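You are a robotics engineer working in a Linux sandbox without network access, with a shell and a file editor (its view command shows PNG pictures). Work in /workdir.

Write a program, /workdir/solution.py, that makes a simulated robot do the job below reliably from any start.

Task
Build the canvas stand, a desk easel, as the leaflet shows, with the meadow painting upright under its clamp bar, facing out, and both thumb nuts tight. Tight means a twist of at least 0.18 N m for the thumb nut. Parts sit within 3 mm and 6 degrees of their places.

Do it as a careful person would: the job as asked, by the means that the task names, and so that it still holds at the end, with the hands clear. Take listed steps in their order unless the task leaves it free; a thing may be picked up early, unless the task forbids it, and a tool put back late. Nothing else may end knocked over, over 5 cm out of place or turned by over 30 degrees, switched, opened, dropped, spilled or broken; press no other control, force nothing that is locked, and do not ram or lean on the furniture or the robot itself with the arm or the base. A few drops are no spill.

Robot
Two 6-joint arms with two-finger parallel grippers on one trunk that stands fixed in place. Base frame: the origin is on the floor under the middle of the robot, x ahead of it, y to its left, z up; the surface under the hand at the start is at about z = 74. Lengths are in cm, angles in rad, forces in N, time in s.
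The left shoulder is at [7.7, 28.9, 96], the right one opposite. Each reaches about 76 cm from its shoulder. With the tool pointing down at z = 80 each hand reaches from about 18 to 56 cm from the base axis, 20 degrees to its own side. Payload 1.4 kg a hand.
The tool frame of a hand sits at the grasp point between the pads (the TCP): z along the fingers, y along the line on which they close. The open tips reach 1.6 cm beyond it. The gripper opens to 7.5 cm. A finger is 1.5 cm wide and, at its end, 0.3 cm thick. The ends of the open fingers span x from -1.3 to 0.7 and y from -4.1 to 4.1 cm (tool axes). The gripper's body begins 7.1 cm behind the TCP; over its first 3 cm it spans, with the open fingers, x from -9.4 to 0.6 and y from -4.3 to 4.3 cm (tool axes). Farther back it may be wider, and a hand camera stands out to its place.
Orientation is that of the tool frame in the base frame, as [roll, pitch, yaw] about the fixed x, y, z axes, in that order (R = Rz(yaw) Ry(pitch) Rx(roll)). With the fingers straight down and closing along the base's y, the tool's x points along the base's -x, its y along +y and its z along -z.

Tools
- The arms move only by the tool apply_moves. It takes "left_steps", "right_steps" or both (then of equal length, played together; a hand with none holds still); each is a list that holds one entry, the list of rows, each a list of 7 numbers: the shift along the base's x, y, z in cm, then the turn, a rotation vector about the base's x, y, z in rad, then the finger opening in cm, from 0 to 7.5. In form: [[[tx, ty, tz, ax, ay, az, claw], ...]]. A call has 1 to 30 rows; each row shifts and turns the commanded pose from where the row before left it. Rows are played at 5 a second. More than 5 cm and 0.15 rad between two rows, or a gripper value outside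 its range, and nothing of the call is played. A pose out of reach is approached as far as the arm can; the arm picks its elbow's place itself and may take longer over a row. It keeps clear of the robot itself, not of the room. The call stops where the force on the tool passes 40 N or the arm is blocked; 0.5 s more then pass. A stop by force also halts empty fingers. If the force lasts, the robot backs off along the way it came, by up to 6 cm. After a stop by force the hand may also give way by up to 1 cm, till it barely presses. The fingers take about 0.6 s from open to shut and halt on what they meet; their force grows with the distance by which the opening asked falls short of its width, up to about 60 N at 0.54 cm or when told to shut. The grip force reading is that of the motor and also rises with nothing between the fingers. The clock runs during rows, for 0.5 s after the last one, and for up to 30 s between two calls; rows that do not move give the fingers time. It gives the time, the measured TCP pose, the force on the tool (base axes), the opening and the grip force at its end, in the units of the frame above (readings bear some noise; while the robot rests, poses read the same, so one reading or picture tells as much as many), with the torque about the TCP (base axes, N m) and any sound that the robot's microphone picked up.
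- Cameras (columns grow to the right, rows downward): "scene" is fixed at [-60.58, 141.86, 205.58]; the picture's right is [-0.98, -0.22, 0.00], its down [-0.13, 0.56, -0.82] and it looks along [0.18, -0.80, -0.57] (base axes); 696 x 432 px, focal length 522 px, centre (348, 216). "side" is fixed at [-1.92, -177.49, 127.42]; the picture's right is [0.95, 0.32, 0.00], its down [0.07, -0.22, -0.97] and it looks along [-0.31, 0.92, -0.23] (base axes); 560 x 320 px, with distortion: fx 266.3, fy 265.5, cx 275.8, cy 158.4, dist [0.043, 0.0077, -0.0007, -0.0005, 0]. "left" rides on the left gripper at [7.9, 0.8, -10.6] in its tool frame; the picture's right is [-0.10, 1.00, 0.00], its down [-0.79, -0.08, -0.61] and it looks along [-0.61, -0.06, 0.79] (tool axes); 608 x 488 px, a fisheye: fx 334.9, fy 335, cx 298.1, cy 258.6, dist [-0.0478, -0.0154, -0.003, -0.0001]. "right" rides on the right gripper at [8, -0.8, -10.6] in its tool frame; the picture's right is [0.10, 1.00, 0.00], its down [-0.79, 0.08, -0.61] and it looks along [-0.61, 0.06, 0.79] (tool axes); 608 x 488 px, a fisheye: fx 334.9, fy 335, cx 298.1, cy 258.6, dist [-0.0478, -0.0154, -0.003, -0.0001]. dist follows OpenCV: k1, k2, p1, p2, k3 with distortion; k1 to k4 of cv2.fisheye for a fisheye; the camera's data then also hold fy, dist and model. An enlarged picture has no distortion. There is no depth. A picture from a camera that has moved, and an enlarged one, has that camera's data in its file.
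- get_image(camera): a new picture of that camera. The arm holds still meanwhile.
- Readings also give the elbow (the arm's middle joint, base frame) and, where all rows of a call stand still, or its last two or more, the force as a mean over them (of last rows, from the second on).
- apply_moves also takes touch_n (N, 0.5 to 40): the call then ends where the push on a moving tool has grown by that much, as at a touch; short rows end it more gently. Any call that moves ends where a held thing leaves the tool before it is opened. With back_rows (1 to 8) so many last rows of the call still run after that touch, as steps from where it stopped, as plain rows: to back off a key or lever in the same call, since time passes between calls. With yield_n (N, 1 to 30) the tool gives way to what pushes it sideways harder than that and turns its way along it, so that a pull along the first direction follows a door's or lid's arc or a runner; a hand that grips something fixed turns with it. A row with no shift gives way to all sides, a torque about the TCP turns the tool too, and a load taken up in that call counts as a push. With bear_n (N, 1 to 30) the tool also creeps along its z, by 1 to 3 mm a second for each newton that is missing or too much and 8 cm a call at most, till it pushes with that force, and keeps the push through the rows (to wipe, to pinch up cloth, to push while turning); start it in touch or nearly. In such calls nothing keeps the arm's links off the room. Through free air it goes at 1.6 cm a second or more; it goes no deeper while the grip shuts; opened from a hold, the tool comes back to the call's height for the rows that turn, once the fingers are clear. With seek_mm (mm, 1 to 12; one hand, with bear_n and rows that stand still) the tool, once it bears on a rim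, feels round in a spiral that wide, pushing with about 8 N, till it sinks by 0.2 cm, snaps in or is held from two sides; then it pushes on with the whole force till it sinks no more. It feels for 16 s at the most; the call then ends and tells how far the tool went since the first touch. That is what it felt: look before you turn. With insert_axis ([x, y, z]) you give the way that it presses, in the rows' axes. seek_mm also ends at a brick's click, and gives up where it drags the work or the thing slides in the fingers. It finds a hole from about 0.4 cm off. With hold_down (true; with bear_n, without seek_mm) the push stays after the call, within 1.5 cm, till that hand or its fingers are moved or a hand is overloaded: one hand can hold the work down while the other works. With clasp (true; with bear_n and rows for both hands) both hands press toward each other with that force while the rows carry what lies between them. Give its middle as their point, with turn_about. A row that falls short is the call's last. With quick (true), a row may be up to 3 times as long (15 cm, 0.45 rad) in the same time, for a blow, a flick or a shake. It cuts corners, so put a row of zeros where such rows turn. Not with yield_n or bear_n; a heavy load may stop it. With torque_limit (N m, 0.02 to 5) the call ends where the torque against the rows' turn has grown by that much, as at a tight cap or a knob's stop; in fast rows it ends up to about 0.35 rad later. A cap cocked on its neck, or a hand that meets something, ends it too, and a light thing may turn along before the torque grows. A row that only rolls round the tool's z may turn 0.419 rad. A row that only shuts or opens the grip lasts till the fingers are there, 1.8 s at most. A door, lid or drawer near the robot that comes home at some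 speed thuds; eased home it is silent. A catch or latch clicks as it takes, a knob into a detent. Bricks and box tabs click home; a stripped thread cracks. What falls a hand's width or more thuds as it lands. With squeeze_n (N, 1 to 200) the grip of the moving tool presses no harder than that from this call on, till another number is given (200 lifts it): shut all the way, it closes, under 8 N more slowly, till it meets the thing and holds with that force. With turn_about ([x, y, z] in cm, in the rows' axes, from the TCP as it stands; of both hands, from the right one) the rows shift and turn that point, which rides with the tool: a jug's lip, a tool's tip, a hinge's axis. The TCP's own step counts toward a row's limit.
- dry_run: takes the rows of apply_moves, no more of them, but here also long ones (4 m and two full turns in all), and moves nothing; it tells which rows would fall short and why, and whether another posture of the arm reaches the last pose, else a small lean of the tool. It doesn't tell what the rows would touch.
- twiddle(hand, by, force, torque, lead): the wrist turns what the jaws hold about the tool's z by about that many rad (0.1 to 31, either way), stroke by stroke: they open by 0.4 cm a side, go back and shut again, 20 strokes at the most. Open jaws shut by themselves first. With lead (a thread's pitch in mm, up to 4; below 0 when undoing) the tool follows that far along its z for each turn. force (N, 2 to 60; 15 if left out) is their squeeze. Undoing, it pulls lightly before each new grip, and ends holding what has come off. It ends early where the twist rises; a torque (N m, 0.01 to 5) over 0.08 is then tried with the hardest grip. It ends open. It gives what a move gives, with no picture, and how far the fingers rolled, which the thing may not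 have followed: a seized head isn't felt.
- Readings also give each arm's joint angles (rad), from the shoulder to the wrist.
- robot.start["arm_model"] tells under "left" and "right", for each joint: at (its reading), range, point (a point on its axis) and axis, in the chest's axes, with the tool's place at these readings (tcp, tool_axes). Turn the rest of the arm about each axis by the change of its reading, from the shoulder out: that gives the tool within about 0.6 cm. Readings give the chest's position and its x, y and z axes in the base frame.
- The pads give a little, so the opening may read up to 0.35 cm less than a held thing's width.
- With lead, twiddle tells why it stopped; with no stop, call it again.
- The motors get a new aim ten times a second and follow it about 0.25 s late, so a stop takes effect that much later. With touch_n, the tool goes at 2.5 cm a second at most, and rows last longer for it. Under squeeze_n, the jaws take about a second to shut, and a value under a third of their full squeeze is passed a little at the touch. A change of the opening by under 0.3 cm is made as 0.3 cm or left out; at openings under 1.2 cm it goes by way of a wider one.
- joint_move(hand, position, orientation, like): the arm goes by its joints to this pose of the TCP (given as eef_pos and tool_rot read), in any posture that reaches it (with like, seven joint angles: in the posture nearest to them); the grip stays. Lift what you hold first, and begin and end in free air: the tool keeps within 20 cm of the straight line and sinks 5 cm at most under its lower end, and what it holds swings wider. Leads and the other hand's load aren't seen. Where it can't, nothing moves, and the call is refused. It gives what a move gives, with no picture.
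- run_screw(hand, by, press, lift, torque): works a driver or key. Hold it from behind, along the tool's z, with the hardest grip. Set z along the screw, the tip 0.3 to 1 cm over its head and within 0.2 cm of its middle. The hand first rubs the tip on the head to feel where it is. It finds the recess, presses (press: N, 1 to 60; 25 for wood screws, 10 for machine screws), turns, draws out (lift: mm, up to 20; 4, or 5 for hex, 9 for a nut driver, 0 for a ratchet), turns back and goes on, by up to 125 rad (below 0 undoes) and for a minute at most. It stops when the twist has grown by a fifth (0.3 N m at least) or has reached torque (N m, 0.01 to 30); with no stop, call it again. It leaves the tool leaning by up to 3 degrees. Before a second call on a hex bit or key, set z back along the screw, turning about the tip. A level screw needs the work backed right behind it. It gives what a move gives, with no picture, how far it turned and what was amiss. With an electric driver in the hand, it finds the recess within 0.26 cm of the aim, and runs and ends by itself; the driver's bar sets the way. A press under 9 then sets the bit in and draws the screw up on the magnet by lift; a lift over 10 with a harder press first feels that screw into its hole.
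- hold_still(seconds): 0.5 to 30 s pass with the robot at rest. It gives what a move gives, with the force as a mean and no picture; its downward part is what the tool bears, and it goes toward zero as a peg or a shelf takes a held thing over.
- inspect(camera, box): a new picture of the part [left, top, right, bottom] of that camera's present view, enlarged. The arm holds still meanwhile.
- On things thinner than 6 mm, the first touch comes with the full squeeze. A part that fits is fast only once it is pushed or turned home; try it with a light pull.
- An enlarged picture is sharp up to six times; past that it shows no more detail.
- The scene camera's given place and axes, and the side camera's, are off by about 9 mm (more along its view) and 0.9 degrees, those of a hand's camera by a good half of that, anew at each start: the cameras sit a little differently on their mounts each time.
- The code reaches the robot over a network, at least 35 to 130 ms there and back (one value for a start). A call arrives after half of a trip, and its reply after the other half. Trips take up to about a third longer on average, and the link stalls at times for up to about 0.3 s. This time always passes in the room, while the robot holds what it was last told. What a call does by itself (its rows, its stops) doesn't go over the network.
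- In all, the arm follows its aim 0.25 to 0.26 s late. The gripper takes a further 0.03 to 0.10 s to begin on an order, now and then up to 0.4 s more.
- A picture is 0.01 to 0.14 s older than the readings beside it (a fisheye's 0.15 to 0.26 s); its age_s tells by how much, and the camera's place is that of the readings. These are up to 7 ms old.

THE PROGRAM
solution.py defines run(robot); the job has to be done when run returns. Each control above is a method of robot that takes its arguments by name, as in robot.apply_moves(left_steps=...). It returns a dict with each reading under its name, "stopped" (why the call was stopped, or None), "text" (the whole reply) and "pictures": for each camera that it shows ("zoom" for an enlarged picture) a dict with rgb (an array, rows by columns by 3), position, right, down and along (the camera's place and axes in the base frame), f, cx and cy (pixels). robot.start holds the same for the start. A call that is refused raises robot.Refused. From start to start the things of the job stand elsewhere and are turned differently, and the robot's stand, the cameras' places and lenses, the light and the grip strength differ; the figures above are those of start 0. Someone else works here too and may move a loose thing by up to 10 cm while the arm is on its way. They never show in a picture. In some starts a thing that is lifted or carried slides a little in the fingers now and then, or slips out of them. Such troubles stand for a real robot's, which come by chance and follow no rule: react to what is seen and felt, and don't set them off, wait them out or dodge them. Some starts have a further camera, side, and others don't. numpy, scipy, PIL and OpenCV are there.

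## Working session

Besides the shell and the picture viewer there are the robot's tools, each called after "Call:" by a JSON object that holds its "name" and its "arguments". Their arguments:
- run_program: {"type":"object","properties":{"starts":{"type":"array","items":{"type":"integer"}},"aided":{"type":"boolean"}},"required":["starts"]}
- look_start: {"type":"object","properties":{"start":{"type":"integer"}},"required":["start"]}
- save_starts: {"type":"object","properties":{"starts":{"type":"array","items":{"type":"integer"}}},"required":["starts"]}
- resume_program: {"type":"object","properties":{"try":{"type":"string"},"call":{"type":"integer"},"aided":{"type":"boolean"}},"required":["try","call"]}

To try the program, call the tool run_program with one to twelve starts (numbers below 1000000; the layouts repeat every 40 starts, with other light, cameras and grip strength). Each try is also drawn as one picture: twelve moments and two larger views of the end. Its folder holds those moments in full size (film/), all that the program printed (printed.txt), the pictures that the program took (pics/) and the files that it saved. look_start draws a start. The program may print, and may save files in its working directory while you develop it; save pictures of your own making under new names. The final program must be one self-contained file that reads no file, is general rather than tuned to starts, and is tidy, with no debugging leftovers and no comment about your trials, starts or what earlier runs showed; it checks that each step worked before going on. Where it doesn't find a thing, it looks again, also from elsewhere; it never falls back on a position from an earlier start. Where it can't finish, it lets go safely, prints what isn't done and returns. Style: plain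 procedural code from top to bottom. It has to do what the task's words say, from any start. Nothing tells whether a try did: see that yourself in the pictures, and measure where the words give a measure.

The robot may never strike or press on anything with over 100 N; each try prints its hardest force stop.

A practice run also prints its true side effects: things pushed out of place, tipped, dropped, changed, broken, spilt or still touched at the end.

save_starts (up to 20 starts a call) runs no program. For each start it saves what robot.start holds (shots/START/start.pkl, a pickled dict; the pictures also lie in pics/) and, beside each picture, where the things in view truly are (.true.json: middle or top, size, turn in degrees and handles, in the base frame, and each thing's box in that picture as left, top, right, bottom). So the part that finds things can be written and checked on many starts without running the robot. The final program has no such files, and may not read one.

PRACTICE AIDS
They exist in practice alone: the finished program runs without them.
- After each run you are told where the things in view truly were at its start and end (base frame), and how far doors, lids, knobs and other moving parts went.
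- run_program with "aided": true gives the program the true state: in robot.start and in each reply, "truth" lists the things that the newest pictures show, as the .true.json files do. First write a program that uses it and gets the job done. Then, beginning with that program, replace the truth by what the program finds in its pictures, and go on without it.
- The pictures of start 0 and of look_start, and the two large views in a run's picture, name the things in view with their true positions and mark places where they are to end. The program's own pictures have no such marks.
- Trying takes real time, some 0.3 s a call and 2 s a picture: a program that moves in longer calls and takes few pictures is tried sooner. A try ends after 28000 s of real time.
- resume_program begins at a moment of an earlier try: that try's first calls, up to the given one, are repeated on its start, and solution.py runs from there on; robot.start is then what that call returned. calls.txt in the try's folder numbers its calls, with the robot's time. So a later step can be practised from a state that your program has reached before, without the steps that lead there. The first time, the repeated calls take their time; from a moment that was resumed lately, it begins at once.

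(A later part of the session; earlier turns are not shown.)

```bash
cd /workdir && cat src/6_planning.py src/6b_grips.py
```

```text
# ------------------------------------------------------------------------------------ reach and room

TRUNK = shape([box(at(3, 0, 82), (28, 87, 10), None), box(at(-5, 0, 100), (10, 10, 120), None),
               box(at(6, 30, 94), (11, 11, 16), None), box(at(6, -30, 94), (11, 11, 16), None),
               box(at(65, 76, 88), (60, 16, 28), None), box(at(65, -76, 88), (60, 16, 28), None)])
BALL_SLACK = np.r_[0.3 * (HAND_BALLS[:, 4] == 0), [0.8] * len(ARM_BALLS)]
FLOOR_CREDIT = np.r_[0.15 * (HAND_BALLS[:, 2] > 0), [0] * len(ARM_BALLS)]  # fingertips may go nearer to the table
OUTER_BALLS = np.r_[np.arange(len(HAND_BALLS)), np.arange(3, len(ARM_BALLS)) + len(HAND_BALLS)]
HORIZON = 4.0
HOME = {hand: np.array([0.55 * SIDE[hand], -0.55, 1.95, 1.25, 0, 0]) for hand in HANDS}


def reach(hand, T):
    """True joint angles for tool poses, and the room (about in rad) that is left to the arm's limits."""
    offsets, _, flange = S.x[ARM_SLOT[hand]].reshape(6, 6)[:3]
    joints, stretch = arm_joints(true_root(hand), T @ inv(nudge(flange)))
    read = joints - offsets
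    return joints, np.minimum(np.minimum(read - JOINT_LOW, JOINT_HIGH - read).min(-1), stretch / 5)


def layout(*without):
    """Shapes and world poses of the things that lie or stand about."""
    return [(form_of(name), where(name) if name in S.things else thing.pose) for name, thing in {**S.last_seen, **S.things}.items()
            if name not in without and thing.parent not in (*HANDS, *without) and (name in S.things or thing.parent == "table")]


def stand_before(name, site):
    """Shapes and world poses of the stand at a site, as it is when this part's turn comes."""
    earlier = list(SEATS)[:list(SEATS).index(name)] if name in SEATS else []
    return [(form_of("base"), site)] + [(form_of(part), site @ SEATS[part][0]) for part in earlier]


def gap_to(form, T, points, radii=0.0):
    """How far balls stay from a thing, up to the horizon."""
    radii, gaps = np.broadcast_to(radii, points.shape[:-1]), np.full(points.shape[:-1], HORIZON)
    near = length(points - placed(T, form.middle[None])) < form.reach + HORIZON + radii
    gaps[near] = np.minimum(depth_to(T @ form.poses, form.half, form.corner, points[near]).min(0) - radii[near], HORIZON)
    return gaps.min(-1)


def arm_gap(hand, joints, opening, world):
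    """How far an arm stays from the table, the trunk and the things."""
    centres, radii = ball_centres(hand, joints, opening)[..., OUTER_BALLS, :], (BALL_RADII + BALL_SLACK)[OUTER_BALLS]
    as_read = arm_frames(S.arm[hand].root, joints - S.x[ARM_SLOT[hand]][:6])[-1]  # the robot's own guard goes by this
    gaps = [(centres[..., 2] - TABLE_Z - radii + FLOOR_CREDIT[OUTER_BALLS]).min(-1), gap_to(TRUNK, EYE, centres, radii),
            gap_to(TRUNK, EYE, placed(as_read, gripper_points(opening)), HAND_BALLS[:, 3] + 0.5)]
    return np.minimum.reduce(gaps + [gap_to(form, T, centres, radii) for form, T in world])


def thing_gap(name, poses, world):
    """How far a thing in each of these poses stays from the trunk and the other things."""
    form = form_of(name)
    skin = placed(poses, form.skin[::2])
    gaps = gap_to(TRUNK, EYE, skin)
    for other, T in world:
        near = length(placed(poses, form.middle[None]) - placed(T, other.middle[None]))[..., 0] \
            < form.reach + other.reach + HORIZON
        if near.any():
            theirs = placed(inv(poses[near]) @ T, other.skin[::3])
            gaps[near] = np.minimum.reduce([gaps[near], gap_to(other, T, skin[near]), gap_to(form, EYE, theirs)])
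    return gaps


def bulk(hand, joints, load=True):
    """An arm and what it holds as balls: centres and radii."""
    centres = [ball_centres(hand, joints, S.arm[hand].opening)]
    for name in children(hand) if load else ():
        centres.append(placed(true_frames(hand, joints)[-1] @ S.things[name].pose, form_of(name).skin[::6]))
    centres = np.concatenate(centres, -2)
    return centres, np.r_[BALL_RADII, np.zeros(centres.shape[-2] - len(BALL_RADII))]


def balls_gap(mine, my_radii, theirs, their_radii):
    squares = dot(mine, mine)[..., None] + dot(theirs, theirs)[..., None, :] - 2 * mine @ np.swapaxes(theirs, -1, -2)
    return ((np.sqrt(np.maximum(squares, 0)) - their_radii).min(-1) - my_radii).min(-1)


def mutual_gap(hand, joints, others, load=True):
    """How far an arm stays from the other arm in any of the given postures."""
    mine = bulk(hand, joints)
    return np.minimum.reduce([balls_gap(*mine, *bulk(OTHER[hand], other, load)) for other in np.atleast_2d(others)])


def travel_gap(hand, joints, world):
    """The least gap of an arm with its load in these postures."""
    gaps = np.minimum(arm_gap(hand, joints, S.arm[hand].opening, world),
                      mutual_gap(hand, joints, true_joints(OTHER[hand])) - 2)
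    for name in children(hand):
        poses = true_frames(hand, joints)[-1] @ S.things[name].pose
        skin = placed(poses, form_of(name).skin[::3])
        links = ball_centres(hand, joints, 0)[..., len(HAND_BALLS):len(HAND_BALLS) + 11, :]
        gaps = np.minimum.reduce([gaps, thing_gap(name, poses, world), skin[..., 2].min(-1) - TABLE_Z,
                                  length(skin[..., None, :] - links[..., None, :, :]).min((-1, -2)) - 4.5])
    return gaps


def waypoints(hand, start, goal, world, margin):
    """Postures to go by: ways out of a cramped start and goal, and a scatter between them with the arm raised."""
    low, high, count = JOINT_LOW + 0.15, JOINT_HIGH - 0.15, 500
    groups = []
    for end in (start, goal):
        near = np.clip(end + S.random.uniform(0.05, 0.25, (200, 1)) * S.random.normal(size=(200, 6)), low, high)
        groups.append(near[np.argsort(3 * np.abs(near - end).max(1) - travel_gap(hand, near, world))[:10]])
    vias = start + S.random.uniform(0, 1, (count, 1)) * (goal - start) + S.random.uniform(0, 1, (count, 1)) * (
        S.random.normal(size=(count, 6)) * 0.6 - (0, 0.7, 0, 0, 0, 0))
    vias = np.clip(vias, low + (0, 0.45, 0.55, 0, 0, 0), high)
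    return np.vstack([start, goal, *groups, vias[travel_gap(hand, vias, world) > margin + 0.5][:70]])


def route(hand, goal, margin=2.5):
    """Joint waypoints from where the arm is to the goal, clear of everything; None if none is found."""
    world, start = layout(), true_joints(hand)
    ends = travel_gap(hand, np.array([start, goal]), world)

    def free(a, b):
        way = np.linspace(a, b, int(np.abs(b - a).max() / 0.025) + 2)
        need = np.minimum.reduce([margin + 0 * way[:, 0], ends[0] - 0.3 + 6 * np.abs(way - start).max(1),
                                  ends[1] - 0.3 + 6 * np.abs(way - goal).max(1)])
        return all((travel_gap(hand, way[part], world) >= need[part]).all()
                   for part in (slice(2, None, 5), slice(None)) if len(way[part]))

    if mutual_gap(hand, goal, true_joints(OTHER[hand]), load=False) < 1.5:
        return None
    if free(start, goal):
        return np.array([goal])
    nodes, checked = waypoints(hand, start, goal, world, margin), set()
    effort = length((nodes[:, None] - nodes) * (1.5, 1.5, 1.2, 0.7, 0.7, 0.5)) + 0.2
    for _ in range(200):
        before, path = dijkstra(effort, indices=1, return_predecessors=True)[1], [0]
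        while path[-1] != 1 and before[0] >= 0:
            path.append(before[path[-1]])
        for a, b in zip(path, path[1:]):
            if (a, b) not in checked and not free(nodes[a], nodes[b]):
                effort[[a, b]] *= 1.04
                effort[:, [a, b]] *= 1.04
                effort[a, b] = effort[b, a] = np.inf
                break
            checked.add((a, b))
        else:
            return nodes[path[1:]] if len(path) > 1 else None
    return None
# ------------------------------------------------------------------------------------ grips

HAND_GAP = 2.5
PLAY, RELEASE = 1.8, 1.2  # the fingers open this much wider than a thing, to take it and to leave it
SQUEEZE = {"nut": 30, "cup": 15, "painting": 30}
ALL_ROUND = np.arange(24) * PI / 12
FROM_ABOVE = PI + np.arange(8) * PI / 18


def grips_across(axis, width, anchors, angles=ALL_ROUND, aside=PAD[0]):
    """Tool poses that close along one axis of a thing, with the pads' tips at the anchors."""
    k, angle, spin = grid(range(len(anchors[0])), angles, (0, PI))
    across = (turn(2, -PI / 2), EYE, turn(0, PI / 2))[axis]
    poses = at(*np.array(anchors)[:, k]) @ across @ turn(1, angle) @ turn(2, spin) @ at(-aside, 0, -PAD[2])
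    return poses, np.full(len(poses), float(width))


def with_raised(form, poses, width):
    """Adds the same grips raised as far as the table demands, for each way the thing can lie."""
    T = np.array(form.lies)[:, None] @ poses
    height = placed(T, gripper_points(width + PLAY))[..., 2] - (BALL_RADII + BALL_SLACK - FLOOR_CREDIT)[:len(HAND_BALLS)]
    lift = TABLE_Z + 0.45 - height.min(-1)
    keep = (np.abs(T[..., 2, 1]) < 0.1) & (lift > 0.05) & (lift < 1.3)
    raised = inv(np.array(form.lies))[:, None] @ at(z=lift) @ T
    return np.concatenate([poses, raised[keep]]), np.r_[width, np.broadcast_to(width, keep.shape)[keep]]


def grip_set(kind, weight, *groups):
    """All grips of a thing that give the pads enough hold, each with a cost for its weakness."""
    form, squeeze = SHAPES[kind], SQUEEZE.get(kind, 55)
    poses, width = with_raised(form, *(np.concatenate(parts) for parts in zip(*groups)))
    x, z = grid(np.arange(-1.1, 0.6, 0.2), np.arange(-1.1, 1.6, 0.2))
    pad = np.stack([x, 0 * x, z], -1)
    touch = np.ones((len(poses), len(pad)), bool)
    for side in (-1, 1):
        points = placed(poses @ at(y=side * (width / 2 - 0.15)), pad)
        touch &= depth_to(form.poses, form.half, form.corner, points).min(-2) < 0
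    count = touch.sum(1) + 1e-9
    centre = touch @ pad / count[:, None]
    radius = (touch * length(pad - centre[:, None])).sum(1) / count + 1e-3
    lever = length((placed(inv(poses), form.middle[None])[:, 0] - centre) * (1, 0, 1))
    cost = 10 / count + weight * lever / (radius * squeeze)
    palm = gap_to(form, EYE, placed(poses, gripper_points(np.minimum(width + PLAY, 7.5))), HAND_BALLS[:, 3])
    keep = (count > (9 if kind == "nut" else 15)) & (cost < 1.8) & (palm > 0.6)
    return SimpleNamespace(pose=poses[keep], width=width[keep], cost=cost[keep], least=0.35,
                           number=np.arange(keep.sum()))


def bar_grips(kind, weight, places):
    form = SHAPES[kind]
    (_, wide, thick), (_, y, z) = 2 * form.half[0], form.poses[0][:3, 3]
    return grip_set(kind, weight, grips_across(1, wide, grid(places, [y], [z])), grips_across(2, thick, grid(places, [y], [z])))


def all_grips():
    socket_tops = placed(RISE, np.array([[-6, 0, -2.2], [6, 0, -2.2]])).T
    return {
        "base": grip_set("base", 4, grips_across(0, 3.6, socket_tops)),
        "upright": grip_set("upright", 0.25, grips_across(0, 2.0, grid([0], [0], (6, 8, 10.5))),
                            grips_across(0, 1.4, grid([0], [0], (14, 19))), grips_across(1, 1.2, grid([0], [0], (8, 15)))),
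        "ledge": bar_grips("ledge", 1.0, (-8.8, -7.8, -4, 0, 4, 7.8, 8.8)),
        "back rail": bar_grips("back rail", 0.45, (0, 3.5, 5.5, 6.7)),
        "clamp bar": bar_grips("clamp bar", 0.8, (-6.7, -4, 0, 4, 6.7)),
        "head rail": bar_grips("head rail", 0.3, (0, 3.5, 6.7)),
        "nut": grip_set("nut", 0.3, grips_across(1, 2.6, grid([0], [0], [1.1]), FROM_ABOVE, 0),
                        grips_across(1, 2.6, grid([0], [0], [0.9]), np.radians([0, 40, 48, 90, 138]), 0)),
        "cup": grip_set("cup", 0.3, grips_across(1, 3.7, grid([0], [0], (2.1, 3)), ALL_ROUND[:13])),
        "painting": grip_set("painting", 0.8, grips_across(1, 1.6, grid((-7, -3, 0, 3, 7), [0], (10.9, 11.7))),
                             grips_across(1, 1.6, grid((-7.5, 7.5), [0], (5.5, 8.5))), grips_across(1, 1.6, grid((-4, 4), [0], [1.6]))),
    }


GRIPS = all_grips()


def few(grips, extra, count=None):
    """A varied handful of the cheapest grips, with an extra cost added."""
    cost = grips.cost + extra
    k = np.argsort(cost + S.random.uniform(0, 0.6, len(cost)))[:np.isfinite(cost).sum()][:count]
    return SimpleNamespace(pose=grips.pose[k], width=grips.width[k], cost=cost[k], least=grips.least, number=grips.number[k])


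def present_grip(name):
    """The grip that a hand has on a thing; it is judged less strictly than one that is only planned."""
    return SimpleNamespace(pose=inv(S.things[name].pose)[None], width=np.array([S.arm[S.things[name].parent].opening]),
                           cost=np.zeros(1), least=0.02, number=np.zeros(1, int))


def backed(T, distance, upward=0.8):
    """Tool poses drawn back and up from a grip, in the plane of the fingers."""
    y, z = T[..., :3, 1], T[..., :3, 2]
    return at(*np.moveaxis(distance * unit(upward * (Z - y * y[..., 2:]) - z), -1, 0)) @ T


def path_cost(hand, poses, opening, world, least):
    """Cost of taking the tool through each column of poses; infinite where it cannot go.
    Without a world only the arm's reach is judged."""
    joints, room = reach(hand, poses)
    room = np.where(np.abs(np.diff(joints, axis=0)).max(0).max(-1) < 1.2, room.min(0), 0)
    cost = np.where(room > least / 6, 0.08 / np.maximum(room, 0.05), np.inf)
    for posture in S.shunned[hand]:
        cost += 1.5 * (np.abs(joints[0] - posture).max(-1) < 0.25)
    opening = np.broadcast_to(np.minimum(opening, 7.5), cost.shape)
    for station in joints if world is not None else ():
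        left = np.argwhere(np.isfinite(cost))
        for some in (tuple(left[first:first + 400].T) for first in range(0, len(left), 400)):
            gap = arm_gap(hand, station[some], opening[some], world)
            cost[some] += np.where(gap > least, 0.3 / len(joints) / np.maximum(gap, 0.3), np.inf)
    return cost


def table_cost(hand, name, T, world, grips):
    """Cost of picking up or putting down a thing at T, for each twin turn and grip."""
    poses = T[..., None, None, :, :] @ form_of(name).twins[:, None] @ grips.pose
    level, cost = np.abs(poses[..., 2, 1]) < 0.15, np.full(poses.shape[:-2], np.inf)
    poses, width = poses[level], np.broadcast_to(grips.width, level.shape)[level]
    cost[level] = path_cost(hand, np.stack([poses, backed(poses, 5), at(z=4.5) @ poses]), width + PLAY, world, grips.least)
    return cost


TIPS = np.arange(8) * 0.14


def tipping(T, grip, angle, share):
    """Tool poses that tip the painting, standing at T, toward the robot by an angle while the fingers close.
    The hand keeps its own tilt; the painting turns about the near edge of its rest until the two agree."""
    facing = np.sign(T[0, 1])
    hinge, pads = at(0, -3 * facing, -REST_FLOOR), at(*np.moveaxis(placed(grip, PAD[None])[..., 0, :], -1, 0))
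    return (T @ hinge @ turn(0, facing * angle * share) @ inv(hinge)
            @ pads @ turn(0, facing * angle * (1 - share)) @ inv(pads) @ grip)


def tipping_cost(hand, T, world, grips):
    """Cost of taking the painting out of its rest, for each angle of tipping and grip."""
    first, last = (tipping(T, grips.pose, TIPS[:, None], share) for share in (0, 1))
    poses = np.stack([first, backed(first, 5), last, last @ inv(grips.pose) @ at(z=4.5) @ grips.pose])
    cost = path_cost(hand, poses, grips.width + PLAY + 3 * TIPS[:, None], world, grips.least)
    from_above = (grips.pose[:, 2, 2] < -0.8) & (grips.pose[:, 2, 3] > 11)
    return cost + np.where(from_above | (TIPS[:, None] == 0), 2.5 * TIPS[:, None], np.inf)


def seat_path(name):
    """Poses, relative to its seat, that a part passes on its way there; the first is the seat itself."""
    entry = SEATS[name][1][0]
    if KINDS[name] == "nut":
        return at(z=[THREAD, THREAD, 1, 1.2, entry + 1]) @ turn(2, np.array([0, -0.9, 0, 0.9, 0]))
    return at(y=-2.5 * (name == "painting") * np.array([0, 0, 1]), z=[0, entry / 2, entry + 3])


def seat_cost(hand, name, base, world, grips):
    """Cost of mounting a part on the base, for each twin turn and grip."""
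    path = (base @ SEATS[name][0] @ seat_path(name))[:, None, None] @ form_of(name).twins[:, None] @ grips.pose
    screwed = KINDS[name] == "nut"
    cost = path_cost(hand, np.concatenate([backed(path[:1], 2 if screwed else 5), path]), grips.width + RELEASE, world, grips.least)
    lever = np.abs(placed(grips.pose, PAD[None])[:, 0, 0]) * (name in BARS)
    unfit = (screwed & (grips.pose[:, 2, 2] > -0.99)) | (lever * (name == "head rail") > 4.5)
    return cost + np.where(unfit, np.inf, (0.15 + 0.15 * S.setbacks) * lever)


def hands_gap(mine, my_width, theirs, their_width):
    """About how far apart two hands stay with these grips, as one comes in and the other leaves."""
    some = slice(len(HAND_BALLS) - 1, 0, -3)
    a, b = ([placed(poses @ at(z=back), gripper_points(width + PLAY)[..., some, :]) for back in (0, -5)]
            for poses, width in ((mine, my_width), (theirs, their_width)))
    return np.minimum.reduce([balls_gap(a[i], HAND_BALLS[some, 3], b[j], HAND_BALLS[some, 3])
                              for i, j in ((0, 0), (0, 1), (1, 0))]) - 0.5


def air_poses(name, count):
    """Random poses of a thing in the air between the arms."""
    poses = at(*S.random.uniform((26, -28, 88), (54, 28, 118), (count, 3)).T)
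    poses[:, :3, :3] = Rotation.from_quat(S.random.normal(size=(count, 4))).as_matrix()
    return poses @ at(*-form_of(name).middle)


def pass_costs(name, giver, offered, asked):
    """Rough cost of passing a thing on, for each offered grip, twin turn and asked grip."""
    poses, theirs = air_poses(name, 1200), form_of(name).twins[:, None] @ asked.pose
    reached = np.array([reach(OTHER[giver], T @ theirs)[1] > 0.13 for T in poses[:, None, None]], np.float32)
    costs = np.full((len(offered.cost), *theirs.shape[:2]), np.inf)
    for k, (grip, width) in enumerate(zip(offered.pose, offered.width)):
        shared = reached[reach(giver, poses @ grip)[1] > 0.13].sum(0) + 1e-3
        gap = hands_gap(grip, width, theirs, asked.width)
        costs[k] = np.where((gap > HAND_GAP) & (shared > 1), 1 / np.maximum(gap, 1) + 2 / np.sqrt(shared), np.inf)
    return costs + asked.cost


def plan_handover(name, giver, offered, asked):
    """Where in the air the other hand can take a thing over.  Returns the cost, the giver's grip number,
    the thing's pose, and the twin turn and grip number of the taker."""
    if not len(offered.cost) or not len(asked.cost):
        return (np.inf,)
    form, taker, world, poses = form_of(name), OTHER[giver], layout(name), air_poses(name, 4000)
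    costs = pass_costs(name, giver, offered, asked) + offered.cost[:, None, None]
    order = np.argsort(costs + S.random.uniform(0, 0.7, costs.shape), None)[:min(20, np.isfinite(costs).sum())]
    if not len(order):
        return (np.inf,)
    a, twin, b = np.unravel_index(order, costs.shape)
    mine, theirs = (np.stack([grips, grips @ at(z=-5)]) for grips in (offered.pose[a], form.twins[twin] @ asked.pose[b]))
    total = costs[a, twin, b] + sum(path_cost(hand, poses[:, None] @ way[:, None], 0, None, 0.7)
                                    for hand, way in ((giver, mine), (taker, theirs)))
    for p, k in zip(*np.unravel_index(np.argsort(total, None)[:min(150, np.isfinite(total).sum())], total.shape)):
        my_joints, their_joints = reach(giver, poses[p] @ mine[:, k])[0], reach(taker, poses[p] @ theirs[:, k])[0]
        my_opening, their_opening = offered.width[a[k]] + PLAY, asked.width[b[k]] + PLAY
        gaps = balls_gap(ball_centres(giver, my_joints[:, None], my_opening), BALL_RADII,
                         ball_centres(taker, their_joints, their_opening), BALL_RADII)
        if min(gaps.min(), arm_gap(giver, my_joints, my_opening, world).min(), arm_gap(taker, their_joints, their_opening, world).min(),
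               thing_gap(name, poses[p][None], world)[0], placed(poses[p], form.skin)[:, 2].min() - TABLE_Z - 3) > HAND_GAP:
            return total[p, k], offered.number[a[k]], poses[p], twin[k], asked.number[b[k]]
    return (np.inf,)
```

```bash
cd /workdir && sed -n 1,300p src/8_steps.py
```

```text
# ------------------------------------------------------------------------------------ finding things

def gaze(hand, eye, target, roll):
    """Tool poses that put the hand's camera at the eye with the target in the free part of its picture."""
    outward = unit((eye - S.arm[hand].root[:3, 3]) * (1, 1, 0))
    return aimed(eye, target - eye, -Z - outward) @ turn(2, roll) @ turn(1, 0.28) @ at(*-S.arm[hand].mount[:3, 3])


def look(hand, focus=None, radius=None):
    """Take a picture and update the belief.  A thing that is missing from its place is searched for."""
    pic = snap(hand, focus, radius)
    pic.shares = absorb(pic)
    for name, share in pic.shares.items():
        thing = S.things[name]
        if share > GOOD + 0.1:
            thing.trust = min(thing.trust + 1, 2)
        elif share < 0.3 and thing.parent == "table" and focus is None and shown_share(pic, name) > (0.2 if children(name) else 0.5):
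            thing.trust -= 1 + (share < 0.12)
            if thing.trust < 0 and not children(name):
                forget(name)
    for pair in (UPRIGHTS, NUTS):
        if set(pair) <= set(S.things) and length(middle_of(pair[0]) - middle_of(pair[1])) < 1.3:
            forget(max(pair, key=lambda name: S.things[name].parent == "table"))
    if focus is None:
        chart_table(pic)
        search(pic, [name for name in KINDS if name not in S.things or S.things[name].trust <= 0])
    return pic


def search(pic, names):
    for name in names:
        if name != "rest":
            discover(pic, name)
        elif "painting" in S.things and "painting" not in S.handled:
            settle(pic, name, [where("painting") @ at(z=-REST_FLOOR)])


def viewpoints(hand, points, distances, heights, busy):
    """Postures, best first, from which a hand's camera sees the points while the other arm is in the busy postures."""
    count, focus = 2500, points.mean(0)
    bearing, height, far, roll = S.random.uniform(*zip((-PI, PI), heights, distances, (-1.5, 1.5)), (count, 4)).T
    eyes = focus + far[:, None] * np.stack([np.cos(bearing) * np.cos(height), np.sin(bearing) * np.cos(height), np.sin(height)], -1)
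    joints, room = reach(hand, gaze(hand, eyes, focus, roll))
    keep = np.nonzero(room > 0.12)[0][:400]
    keep = keep[arm_gap(hand, joints[keep], S.arm[hand].opening, layout()) > 2.6]
    keep = keep[mutual_gap(hand, joints[keep], busy) > 4.5]
    balls, solids, scores = ball_centres(OTHER[hand], busy[0], S.arm[OTHER[hand]].opening), scenery(S.x), []
    for eye in eyes[keep]:
        sight = unit(points - eye)
        ahead = np.minimum((balls - eye) @ sight.T, length(points - eye))
        covered = (length(eye + ahead[..., None] * sight - balls[:, None]) < BALL_RADII[:, None] + 0.2).any(0)
        scores.append(np.mean(~covered & ~hidden(solids, eye, points - 1.5 * sight)))
    return joints[keep], eyes[keep], np.array(scores) + 0.1 * np.minimum(room[keep], 0.3)


def go_to_best(hand, postures, scores):
    """Move to the best posture that has a free way; tells whether there was one."""
    for k in np.argsort(-scores)[:4]:
        way = route(hand, postures[k])
        if way is not None:
            follow(hand, way, 1.3)
            return True
    return False


def view(place, nearest=25):
    """Look at a place from above, with a hand that is free; from a smaller distance the look is a slanting one."""
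    for hand in sorted(HANDS, key=lambda hand: -SIDE[hand] * place[1] + S.random.normal(0, 12)):
        if not children(hand):
            set_claw(hand, 7.5)
            points = np.maximum(place, (0, -99, TABLE_Z + 1.5)) + S.random.uniform(-4, 4, (12, 3)) * (1, 1, 0)
            postures, eyes, scores = viewpoints(hand, points, (nearest, 2 * nearest), (0.6, 0.06 * nearest), true_joints(OTHER[hand])[None])
            if go_to_best(hand, postures, scores + S.random.uniform(0, 0.3, len(scores)) - length(eyes - place) / 40 * (nearest < 25)):
                return look(hand)
    return None


def find(name):
    """See to it that a thing's place is known, looking from more and more places.
    A close look tells which way up a thing lies that may have tumbled."""
    looks = 0
    for attempt in range(26):
        if name in S.things and name in S.tumbled and looks < 6:
            looks += 1
            pic = view(middle_of(name), min(15 + form_of(name).reach / 2, 24))
            if pic and discover(pic, name):
                S.tumbled.remove(name)
                S.things[name].trust = 2
        elif name in S.things and S.things[name].trust > 0:
            return
        elif name in S.things:
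            view(middle_of(name))
        elif name in S.last_seen and attempt < 5:
            view(np.append(S.random.normal(S.last_seen[name].pose[:2, 3], 3 * attempt), TABLE_Z))
        else:
            view(np.array([(68, 36, 54)[attempt % 3], (-30, 0, 30, -45, -12, 15, 45)[attempt % 7], TABLE_Z]))
    raise Trouble(f"the {name} was not found")


def survey():
    """Look over the table from several sides with each hand, to find the things and to learn the arms' errors."""
    for hand in HANDS:
        pic = prepare(hand, S.robot.start["pictures"][hand])
        commit(*fit(pic, [hand], S.x, (28, 20, 14, 9, 6, 4, 3, 2))[:2])
        follow(hand, [true_joints(hand) - (0, 0.15, 0.05, 0, 0, 0)])
    views = (((20, 14, 113), (50, 5), 0), ((22, 30, 116), (68, 20), 0), ((26, 44, 110), (44, 36), 0.1),
             ((36, 26, 116), (45, 5), 1.0), ((28, 0, 108), (48, -12), -0.6), ((34, 8, 114), (52, 16), -1.3),
             ((20, 22, 100), (58, 0), 0.4))
    for hand in HANDS:
        go_to_best(OTHER[hand], [HOME[OTHER[hand]]], np.zeros(1))
        for eye, target, roll in views:
            mirror = np.array([1, SIDE[hand], 1])
            joints = reach(hand, gaze(hand, eye * mirror, (*target, TABLE_Z) * mirror, roll * SIDE[hand]))[0]
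            if go_to_best(hand, [np.clip(joints, JOINT_LOW + 0.12, JOINT_HIGH - 0.12)], np.zeros(1)):
                look(hand)


# ------------------------------------------------------------------------------------ handling things

def holder(name):
    """The hand that holds a thing, or None."""
    return S.things[name].parent if name in S.things and S.things[name].parent in HANDS else None


def tool_for(name, T):
    """The tool pose that brings a held thing to T."""
    return T @ inv(S.things[name].pose)


def close_on(hand, name, twin, k, tip=0.0):
    """Bring the open fingers round a thing by sight and close them, with its grip number k."""
    grips, resting = GRIPS[KINDS[name]], not holder(name)
    grip, width = grips.pose[k], grips.width[k]
    retwin(name, form_of(name).twins[twin])
    planned = tipping(where(name), grip, tip, 0)
    away = backed(planned, 5, 0.8 * resting)
    S.shunned[hand].append(reach(hand, planned)[0])  # taken back below, if all goes well
    set_claw(hand, width + PLAY + 3 * tip)
    travel(hand, reach(hand, away)[0])
    for distance in (0.8, 0):
        share = look(hand).shares.get(name, 1)
        goal = tipping(where(name), grip, tip, 0) if name in S.things else EYE
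        far, angle = apart(goal, planned)
        if max(far / 1.5, angle / 0.2) > (1 if resting else 2) or (share < 0.35 and distance and resting):
            if name in S.things:
                S.things[name].trust = min(S.things[name].trust, int(share > GOOD))
            glide(hand, away, tries=1)
            raise Trouble(f"the {name} is not where it was")
        if glide(hand, backed(goal, distance, 0.8 * resting), tip=PAD) > 0.9:
            glide(hand, away, tries=1)
            raise Trouble(f"the {hand} hand does not get to the {name}")
    S.handled.add(name)
    T = where(name)
    for share in (0.2, 0.4, 0.6, 0.8, 1) if tip else ():
        S.arm[hand].claw = width + 0.9 + 3.2 * tip * (1 - share)
        straight(hand, tipping(T, grip, tip, share), 0.15)
    set_claw(hand, 0, SQUEEZE.get(KINDS[name], 200))
    if not -0.5 < S.arm[hand].opening - width < 0.3:
        set_claw(hand, width + PLAY + 3 * tip)
        loosen(name, slack(name))
        glide(hand, away, tries=1)
        look(hand)
        raise Trouble(f"the fingers did not close on the {name}")
    offset = step_of(inv(where(hand)) @ where(name) @ grip) * (0, 1, 0, 1, 0, 1) * (tip == 0)
    put(name, hand, where(hand) @ nudge(offset) @ inv(grip), np.zeros((6, 6)))
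    S.arm[hand].hold = S.arm[hand].opening
    S.shunned[hand].pop()
    loosen(name, slack(name) / 4 + shifted(spread(0.025, 0.05), grip))


def take(hand, name, way, k):
    """Pick a thing up; way is the number of its twin turn or, for the painting, of the angle of tipping."""
    if name == "painting":
        close_on(hand, name, 0, k, TIPS[way])
        glide(hand, tool_for(name, where(name) @ at(z=4.5)), 0.2, tries=1)
    else:
        close_on(hand, name, way, k)
        glide(hand, at(z=4.5) @ where(hand), tries=1)
    look(hand)


def hand_over(name, T, twin, k):
    """Hold a thing out at T and take it with the other hand."""
    giver = holder(name)
    travel(giver, reach(giver, tool_for(name, T))[0])
    look(giver)
    close_on(OTHER[giver], name, twin, k)
    set_claw(giver, S.arm[giver].opening + PLAY)
    glide(giver, where(giver) @ at(z=-5), tries=1)
    look(OTHER[giver])


def let_go(name, parent, T, covariance):
    """Open the fingers, leave the thing at T to its new parent and draw the hand back."""
    hand = holder(name)
    put(name, parent, T, covariance)
    set_claw(hand, S.arm[hand].opening + RELEASE + 0.1)
    glide(hand, backed(where(hand), 5), tries=1)
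    return look(hand)


def put_down(name, spot):
    """Set a held thing on the table."""
    hand = holder(name)
    spot = spot @ form_of(name).twins[table_cost(hand, name, spot, layout(), present_grip(name)).argmin()]
    travel(hand, reach(hand, tool_for(name, at(z=4.5) @ spot))[0])
    for height in (0.8, 0):
        look(hand)
        if height and thing_gap(name, spot[None], layout())[0] < 0.5:
            raise Trouble(f"the place for the {name} is taken")
        glide(hand, tool_for(name, at(z=height) @ spot), 0.3, tries=1 + (height > 0))
    lie = at(*(middle_of(name) - placed(spot, form_of(name).middle[None])[0])[:2]) @ spot
    if form_of(name).round and lie[2, 2] < 0.99:
        S.tumbled.add(name)
    let_go(name, "table", lie, table_spread(lie, 0.05, 0.4))


SETTLING = 0.2  # a hand cannot give a round thing a full quarter turn at the table; this much it settles by itself


def free_spots(name, world):
    """Random poses in which a thing could lie on the table, clear of everything else."""
    form, count = form_of(name), 6000
    x, y, yaw = S.random.uniform((22, -58, -PI), (66, 58, PI), (count, 3)).T
    if name == "base":
        x[::4], y[::4] = S.random.normal(S.site[:2, 3], 2.5, (count // 4, 2)).T
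    lies = np.array(form.lies)[np.maximum(S.random.integers(-2 * len(form.lies), len(form.lies), count), 0)]
    if form.round:
        lies = np.array([on_table(form, way) for way in turn(0, np.array([0, 0, SETTLING, PI / 2, PI / 2 + SETTLING]))])[np.arange(count) % 5]
    spots = at(x, y) @ turn(2, yaw) @ lies
    spots = spots[table_margin(placed(spots, form.skin[::9])).min(-1) > (-2 if name == "base" else 0.5)]
    for other in world:
        spots = spots[gap_to(*other, placed(spots, form.skin[::9])) > 1.5]
    return spots[thing_gap(name, spots, world) > 1.5][:150 if form.round else 500]


def cheapest(name, spots, world, options):
    """For each spot the least cost at which one of the hands' grips can be used there, and that hand and grip."""
    totals, choices = [np.full((len(spots), 1), np.inf)], [(None, 0)]
    for hand, grips in options.items():
        if len(grips.cost) and len(spots):
            totals.append(table_cost(hand, name, spots, world, grips).min(1) + grips.cost)
            choices += [(hand, k) for k in grips.number]
    totals = np.hstack(totals)
    return totals.min(1), [choices[k] for k in totals.argmin(1)]


def plan_move(name, offered, wanted):
    """Where on the table to put a thing, held with an offered grip, so that a wanted or at least a better grip
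    can be taken.  Returns the cost, the hand, its grip number and the spot."""
    world, form, grips = layout(name), form_of(name), GRIPS[KINDS[name]]
    later = world + (stand_before(name, S.site) if name != "base" else [])
    spots, offered = free_spots(name, later), {hand: few(offered[hand], 0, 18 + 12 * form.round) for hand in offered}
    usual = on_table(form, turn(0, SETTLING)) if form.round else form.lies[0]
    fit_for_it = np.isfinite([table_cost(hand, name, at(36, 30 * SIDE[hand]) @ usual, [], grips) for hand in HANDS]).any((0, 1))
    asked = {hand: few(grips, np.where(fit_for_it, np.minimum(wanted[hand], 5 if form.round else np.inf), np.inf), 16 + 8 * form.round)
             for hand in HANDS}
    handy = (8 + 6 * (1 - (spots @ inv(form.lies[0]))[:, 2, 2]) + 0.1 * length(spots[:, :2, 3] - (36, 0))
             + 0.4 * (HORIZON - thing_gap(name, spots, later)))
    for now, then, keep in ((None, None, 150 if form.round else 60), (world, later, 1)):
        first, choices = cheapest(name, spots, now, offered)
        total = first + np.minimum(cheapest(name, spots, then, asked)[0], handy) + 0.1 * (HORIZON - thing_gap(name, spots, later))
        total += 2 * (np.abs(spots[:, 2, :3]).max(1) < 0.99)
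        order = np.argsort(total)[:min(keep, np.isfinite(total).sum())]
        if not len(order):
            return (np.inf,)
        spots, handy, choice = spots[order], handy[order], choices[order[0]]
    return total.min(), *choice, spots[0]


def pick_costs(name, world):
    """For each hand the cost of picking the thing up where it is, for each way and grip."""
    grips, T = GRIPS[KINDS[name]], where(name)
    luck = S.random.uniform(0, 0.03 + 0.15 * S.setbacks, len(grips.cost))
    return {hand: luck + (tipping_cost(hand, T, world, grips) if name == "painting" else table_cost(hand, name, T, world, grips))
            for hand in HANDS}


def can_take(name, world):
    return min(picks.min() for picks in pick_costs(name, world).values()) < np.inf


def can_pass(name):
    return KINDS[name] not in ("base", "nut", "cup")


def by_either_hand(name, wanted):
    """Costs of grips that are wanted or from which the thing can be passed on to a wanted one."""
    grips, costs = GRIPS[KINDS[name]], dict(wanted)
    for hand in HANDS if can_pass(name) else ():
        asked = few(grips, wanted[OTHER[hand]], 24)
        if len(asked.cost):
            costs[hand] = np.minimum(costs[hand], 1.5 + pass_costs(name, hand, grips, asked).min((1, 2)))
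    return costs


def next_move(name, offered, wanted):
    """The best way on for a thing that is not held with a wanted grip: (cost, hand, grip number, action, arguments)."""
    grips, plans = GRIPS[KINDS[name]], []
    for steps in range(3 if name == "painting" else 2):
```

```bash
cd /workdir && sed -n 301,600p src/8_steps.py
```

```text
        wanted = by_either_hand(name, wanted) if steps else wanted
        for hand in offered if can_pass(name) else ():
            cost, *plan = plan_handover(name, hand, offered[hand], few(grips, wanted[OTHER[hand]], 100))
            plans += [(cost, hand, plan[0], hand_over, plan[1:])] if plan else []
        if steps and name != "painting":
            cost, *plan = plan_move(name, offered, wanted)
            plans += [(cost + 0.5, *plan[:2], put_down, plan[2:])] if plan else []
        if plans:
            return min(plans, key=lambda plan: plan[0])
    return (np.inf,)


def wanted_grips(name, use):
    """For each hand the cost of each grip for a use; use(hand, grips) gives it for each twin turn and grip."""
    wanted = {hand: use(hand, GRIPS[KINDS[name]]).min(0) for hand in HANDS}
    if min(costs.min() for costs in wanted.values()) == np.inf:
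        raise Trouble(f"no grip brings the {name} to its place")
    return wanted


def change_grip(name, use):
    """Pass a held thing to the other hand or put it down, as a step toward a grip that suits its use."""
    cost, *plan = next_move(name, {holder(name): present_grip(name)}, wanted_grips(name, use))
    if not plan:
        raise Trouble(f"no other grip was found for the {name}")
    plan[2](name, *plan[3])


def pick_up(name, use):
    """Take a thing with a grip that suits its use or leads to one that does; failing that, slide it nearer."""
    find(name)
    grips, wanted, picks = GRIPS[KINDS[name]], wanted_grips(name, use), pick_costs(name, layout(name))
    best = min(((picks[hand].min(0) + grips.cost + wanted[hand])[k], hand, k) for hand in HANDS for k in range(len(grips.cost)))
    if best[0] > 2.5:
        cost, *plan = next_move(name, {hand: few(grips, picks[hand].min(0), 100) for hand in HANDS}, wanted)
        best = (cost, *plan[:2]) if cost + 0.7 < best[0] else best
    if best[0] < np.inf:
        take(best[1], name, picks[best[1]][:, best[2]].argmin(), best[2])
    elif not bring_in(name):
        raise Trouble(f"the {name} is out of reach")


def fetch(name, use):
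    """Get a thing into a hand with a grip that suits its use."""
    for _ in range(14):
        if not holder(name):
            pick_up(name, use)
        elif use(holder(name), present_grip(name)).min() == np.inf:
            change_grip(name, use)
        else:
            return
    raise Trouble(f"no suitable grip was found for the {name}")


def fingertip_poses(name, count):
    """Random tool poses in which the shut fingers touch the top of a thing.  On a round one they touch
    the far half, or it would tip over."""
    solid, half = where(name) @ form_of(name).poses[0], form_of(name).half[0]
    spots = placed(solid, np.maximum(half - 2.7, 0) * S.random.uniform(-1, 1, (count, 3)))
    spots[:, 0] += 0.45 * form_of(name).round
    spots[:, 2] = solid[2, 3] + np.abs(solid[2, :3]) @ half
    bearing, tilt, roll = S.random.uniform((-PI, 0, -PI), (PI, 1.35, PI), (count, 3)).T
    poses = turn(2, bearing) @ turn(1, PI - tilt) @ turn(2, roll)
    tips = placed(poses, gripper_points(0)[:6])
    poses[:, :3, 3] = spots - tips[np.arange(count), tips[..., 2].argmin(1)] + HAND_BALLS[0, 3] * Z
    return poses


def slides(name):
    """Shifts along which a thing can be slid over the table, and the cost of each for taking the thing afterwards."""
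    form, T, world = form_of(name), where(name), layout(name)
    far, heading = S.random.uniform((3, -PI), (26, PI), (900, 2)).T
    shifts = at(far * np.cos(heading), far * np.sin(heading))
    margins = table_margin(placed(np.concatenate([T[None], shifts @ T]), form.skin[::9])).min(-1)
    shifts = shifts[(margins[1:] > min(margins[0] - 0.3, 1)) & (length((shifts @ T)[:, :2, 3] - (30, 0)) < 42)]
    for share in np.linspace(0.1, 1, 10):
        gaps = thing_gap(name, (EYE + share * (shifts - EYE)) @ T, world)
        shifts = shifts[gaps > min(thing_gap(name, T[None], world)[0] - 0.2, 1)]
    shifts, grips = shifts[:120], few(GRIPS[KINDS[name]], 0, 300)
    picks = cheapest(name, (EYE + 0.85 * (shifts - EYE)) @ T, world, {hand: grips for hand in HANDS})[0]
    remote = 4 + 0.1 * length((shifts @ T)[:, :2, 3] - (40, 0)) + S.random.uniform(0, 0.5, len(shifts))
    return shifts, np.minimum(picks, remote) + 0.03 * length(shifts[:, :3, 3]) - 0.1 * thing_gap(name, shifts @ T, world)


def plan_drag(name):
    """How best to slide a thing to where it can be taken: the cost, the hand, its pose and the shift."""
    (shifts, costs), best = slides(name), (np.inf,)
    for hand in HANDS:
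        poses = fingertip_poses(name, 30000)
        poses = poses[reach(hand, poses)[1] > 0.06][:600]
        cost = path_cost(hand, np.stack([at(z=0.8) @ poses, at(z=4) @ poses]), 0, layout(), 0.35) + 0.6 * poses[:, 2, 2]
        order = np.argsort(cost)[:min(60, np.isfinite(cost).sum())]
        for k in np.argsort(costs)[:25] if len(order) else ():
            way = np.array([at(z=0.3) @ between(EYE, shifts[k], share) for share in (0.25, 0.5, 0.75, 1)] + [at(z=4) @ shifts[k]])
            total = costs[k] + cost[order] + path_cost(hand, way[:, None] @ poses[order], 0, layout(name), 0.35)
            best = min(best, (total.min(), hand, poses[order[total.argmin()]], shifts[k]), key=lambda plan: plan[0])
    return best


def drag(name, hand, touch, shift):
    """Press a fingertip on a thing that no grip reaches and slide it over the table, for as long as the tip stays on it."""
    before, press = middle_of(name), dict(bear_n=(7 if name == "base" else 3) + min(S.setbacks, 3), insert_axis=[0, 0, -1])
    travel(OTHER[hand], HOME[OTHER[hand]])
    set_claw(hand, 2.5)
    travel(hand, reach(hand, at(z=4) @ touch)[0])
    if look(hand).shares.get(name, 1) < 0.35 or name not in S.things or length(middle_of(name) - before) > 1.5:
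        return
    set_claw(hand, 0)
    glide(hand, at(*(middle_of(name) - before + 0.2 * Z)) @ touch, 0.3, tries=2)
    stopped, slid = play(hand, np.zeros((20, 6)), **press), np.zeros(2)
    start = where(hand)
    for _ in range(9):
        left = shift[:2, 3] - slid
        if not stopped and length(left) > 1 and where(hand)[2, 3] > start[2, 3] - 0.8:
            stopped = straight(hand, at(*unit(left) * min(length(left), 4.5)) @ where(hand), 0.15, **press)
            slid = (where(hand) - start)[:2, 3]
            dbg('   slid',slid,round(where(hand)[2, 3]-start[2, 3],2),S.reply[hand+'_ft_force'])
    after = at(*slid) @ where(name)
    put(name, "table", after, table_spread(after, 0.3, 2))
    S.things[name].trust = 0
    S.handled.add(name)
    S.tumbled.add(name)
    for _ in range(4):
        if where(hand)[2, 3] < start[2, 3] + 4:
            straight(hand, at(z=start[2, 3] + 5.5 - where(hand)[2, 3]) @ where(hand))
    set_claw(hand, 2.5)
    look(hand)


def bring_in(name, worth=np.inf):
    """Slide a thing that cannot be taken toward a better place, if a plan costs less than this.  Tells whether it did."""
    cost, *plan = plan_drag(name)
    if cost < worth:
        drag(name, *plan)
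    return cost < worth


def set_aside(name):
    """Leave a part that is held on the table."""
    hand = holder(name)
    if hand:
        cost, *plan = plan_move(name, {hand: present_grip(name)}, {hand: 0 for hand in HANDS})
        if not plan:
            raise Trouble(f"no place was found for the {name}")
        put_down(name, plan[2])


# ------------------------------------------------------------------------------------ the building site

FIXED = ("leaflet", "painting", "rest")


def mounting_costs(name, site, world):
    return {hand: seat_cost(hand, name, site, world, GRIPS[KINDS[name]]).min(0) for hand in HANDS}


def loose_parts():
    return [name for name in SEATS if name != "painting" and name in S.things and S.things[name].parent == "table"]


def in_the_way(name, sites):
    return thing_gap("base", sites, [(form_of(name), where(name))]) < 1.6


def remote(name):
    """Whether a thing could not be taken even if all other parts were out of the way."""
    return not can_take(name, layout(*(part for part in KINDS if part not in FIXED)))


def choose_site():
    """A pose for the base where the arms can reach every seat, the studs above all."""
    x, y, swing, side = grid(np.arange(38, 51, 1.5), np.arange(10, 29, 2), (-0.12, 0, 0.12, 0.25, 0.4), (1, -1))
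    sites = at(x, side * y, TABLE_Z) @ turn(2, PI / 2 - side * swing)
    fixed = [(form_of(name), where(name)) for name in FIXED if name in S.things]
    gap, margin = thing_gap("base", sites, fixed), table_margin(placed(sites, form_of("base").skin[::3])).min(-1)
    rough = 0.25 * (HORIZON - gap) + 0.4 * np.maximum(1 - margin, 0) + np.where((gap > 0.8) & (margin > -4), 0, np.inf)
    for name in loose_parts():
        rough += in_the_way(name, sites) * (0.5 + S.setbacks * S.random.uniform(0, 1))
        if remote(name):
            shoulder = min((S.arm[hand].root[:3, 3] for hand in HANDS), key=lambda place: length(place - middle_of(name)))
            aside = np.cross(unit((middle_of(name) - shoulder) * (1, 1, 0)), sites[:, :3, 3] - shoulder)[:, 2]
            rough += 0.5 * np.maximum(17 - np.abs(aside), 0)
    axial = few(GRIPS["nut"], np.where(GRIPS["nut"].pose[:, 2, 2] < -0.99, 0, np.inf), 1)
    for k in np.nonzero(np.isfinite(rough))[0]:
        rough[k] += sum(seat_cost(HANDS[int(side[k] < 0)], nut, sites[k], None, axial).min() for nut in ("nut 1", "nut 2"))
    best = (np.inf, None)
    for k in [k for s in (1, -1) for k in np.argsort(np.where(side == s, rough, np.inf))[:10:2] if np.isfinite(rough[k])]:
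        cost = rough[k]
        for name in SEATS:
            world = fixed[:1 if name == "painting" else 3] + stand_before(name, sites[k])
            wanted = mounting_costs(name, sites[k], world)
            cost += min((wanted[hand] + GRIPS[KINDS[name]].cost).min() for hand in HANDS)
            if name == "painting":
                cost += min(8, *(picks.min() for picks in pick_costs(name, world).values()))
        best = min(best, (cost, k), key=lambda option: option[0])
    if best[1] is None:
        raise Trouble("there is no room to build the stand within reach")
    return sites[best[1]]


def shut_in(name):
    """Whether a part can be picked up now but no longer once the stand is at its site."""
    return can_take(name, layout(name)) and not can_take(name, layout(name, "base") + stand_before(name, S.site))


def clear_site():
    """Move aside what lies on the site or would be shut in behind the stand."""
    for _ in range(14):
        for name in SEATS:
            find(name)
        names = [name for name in loose_parts() if in_the_way(name, S.site[None])[0] or shut_in(name)]
        if not names:
            return
        for name in names:
            picks = pick_costs(name, layout(name))
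            wanted = by_either_hand(name, mounting_costs(name, S.site, stand_before(name, S.site)))
            cost, *plan = plan_move(name, {hand: few(GRIPS[KINDS[name]], picks[hand].min(0)) for hand in HANDS}, wanted)
            if plan:
                hand, k, spot = plan
                take(hand, name, picks[hand][:, k].argmin(), k)
                put_down(name, spot)
                break
        else:
            break
    if any(in_the_way(name, S.site[None])[0] for name in loose_parts()):
        S.site = None
        raise Trouble("the place for the base could not be cleared")


def gather():
    """While nothing tall is in the way, bring in the remote parts for which one slide will do."""
    for name in loose_parts():
        for _ in range(3):
            if not (remote(name) and bring_in(name, 4)):
                break
            find(name)


def place_base():
    """Set the base at a site where the stand can be built."""
    for name in SEATS:
        set_aside(name)
    if holder("base") and any(in_the_way(name, S.site[None])[0] for name in loose_parts()):
        set_aside("base")
    if not holder("base"):
        for name in ("base", *SEATS):
            find(name)
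        for _ in range(3):
            if not can_take("base", layout("base")) and bring_in("base"):
                find("base")
        gather()
        if S.site is None:
            S.site = choose_site()
        clear_site()
    fetch("base", lambda hand, grips: table_cost(hand, "base", S.site, layout("base"), grips))
    put_down("base", S.site)
```

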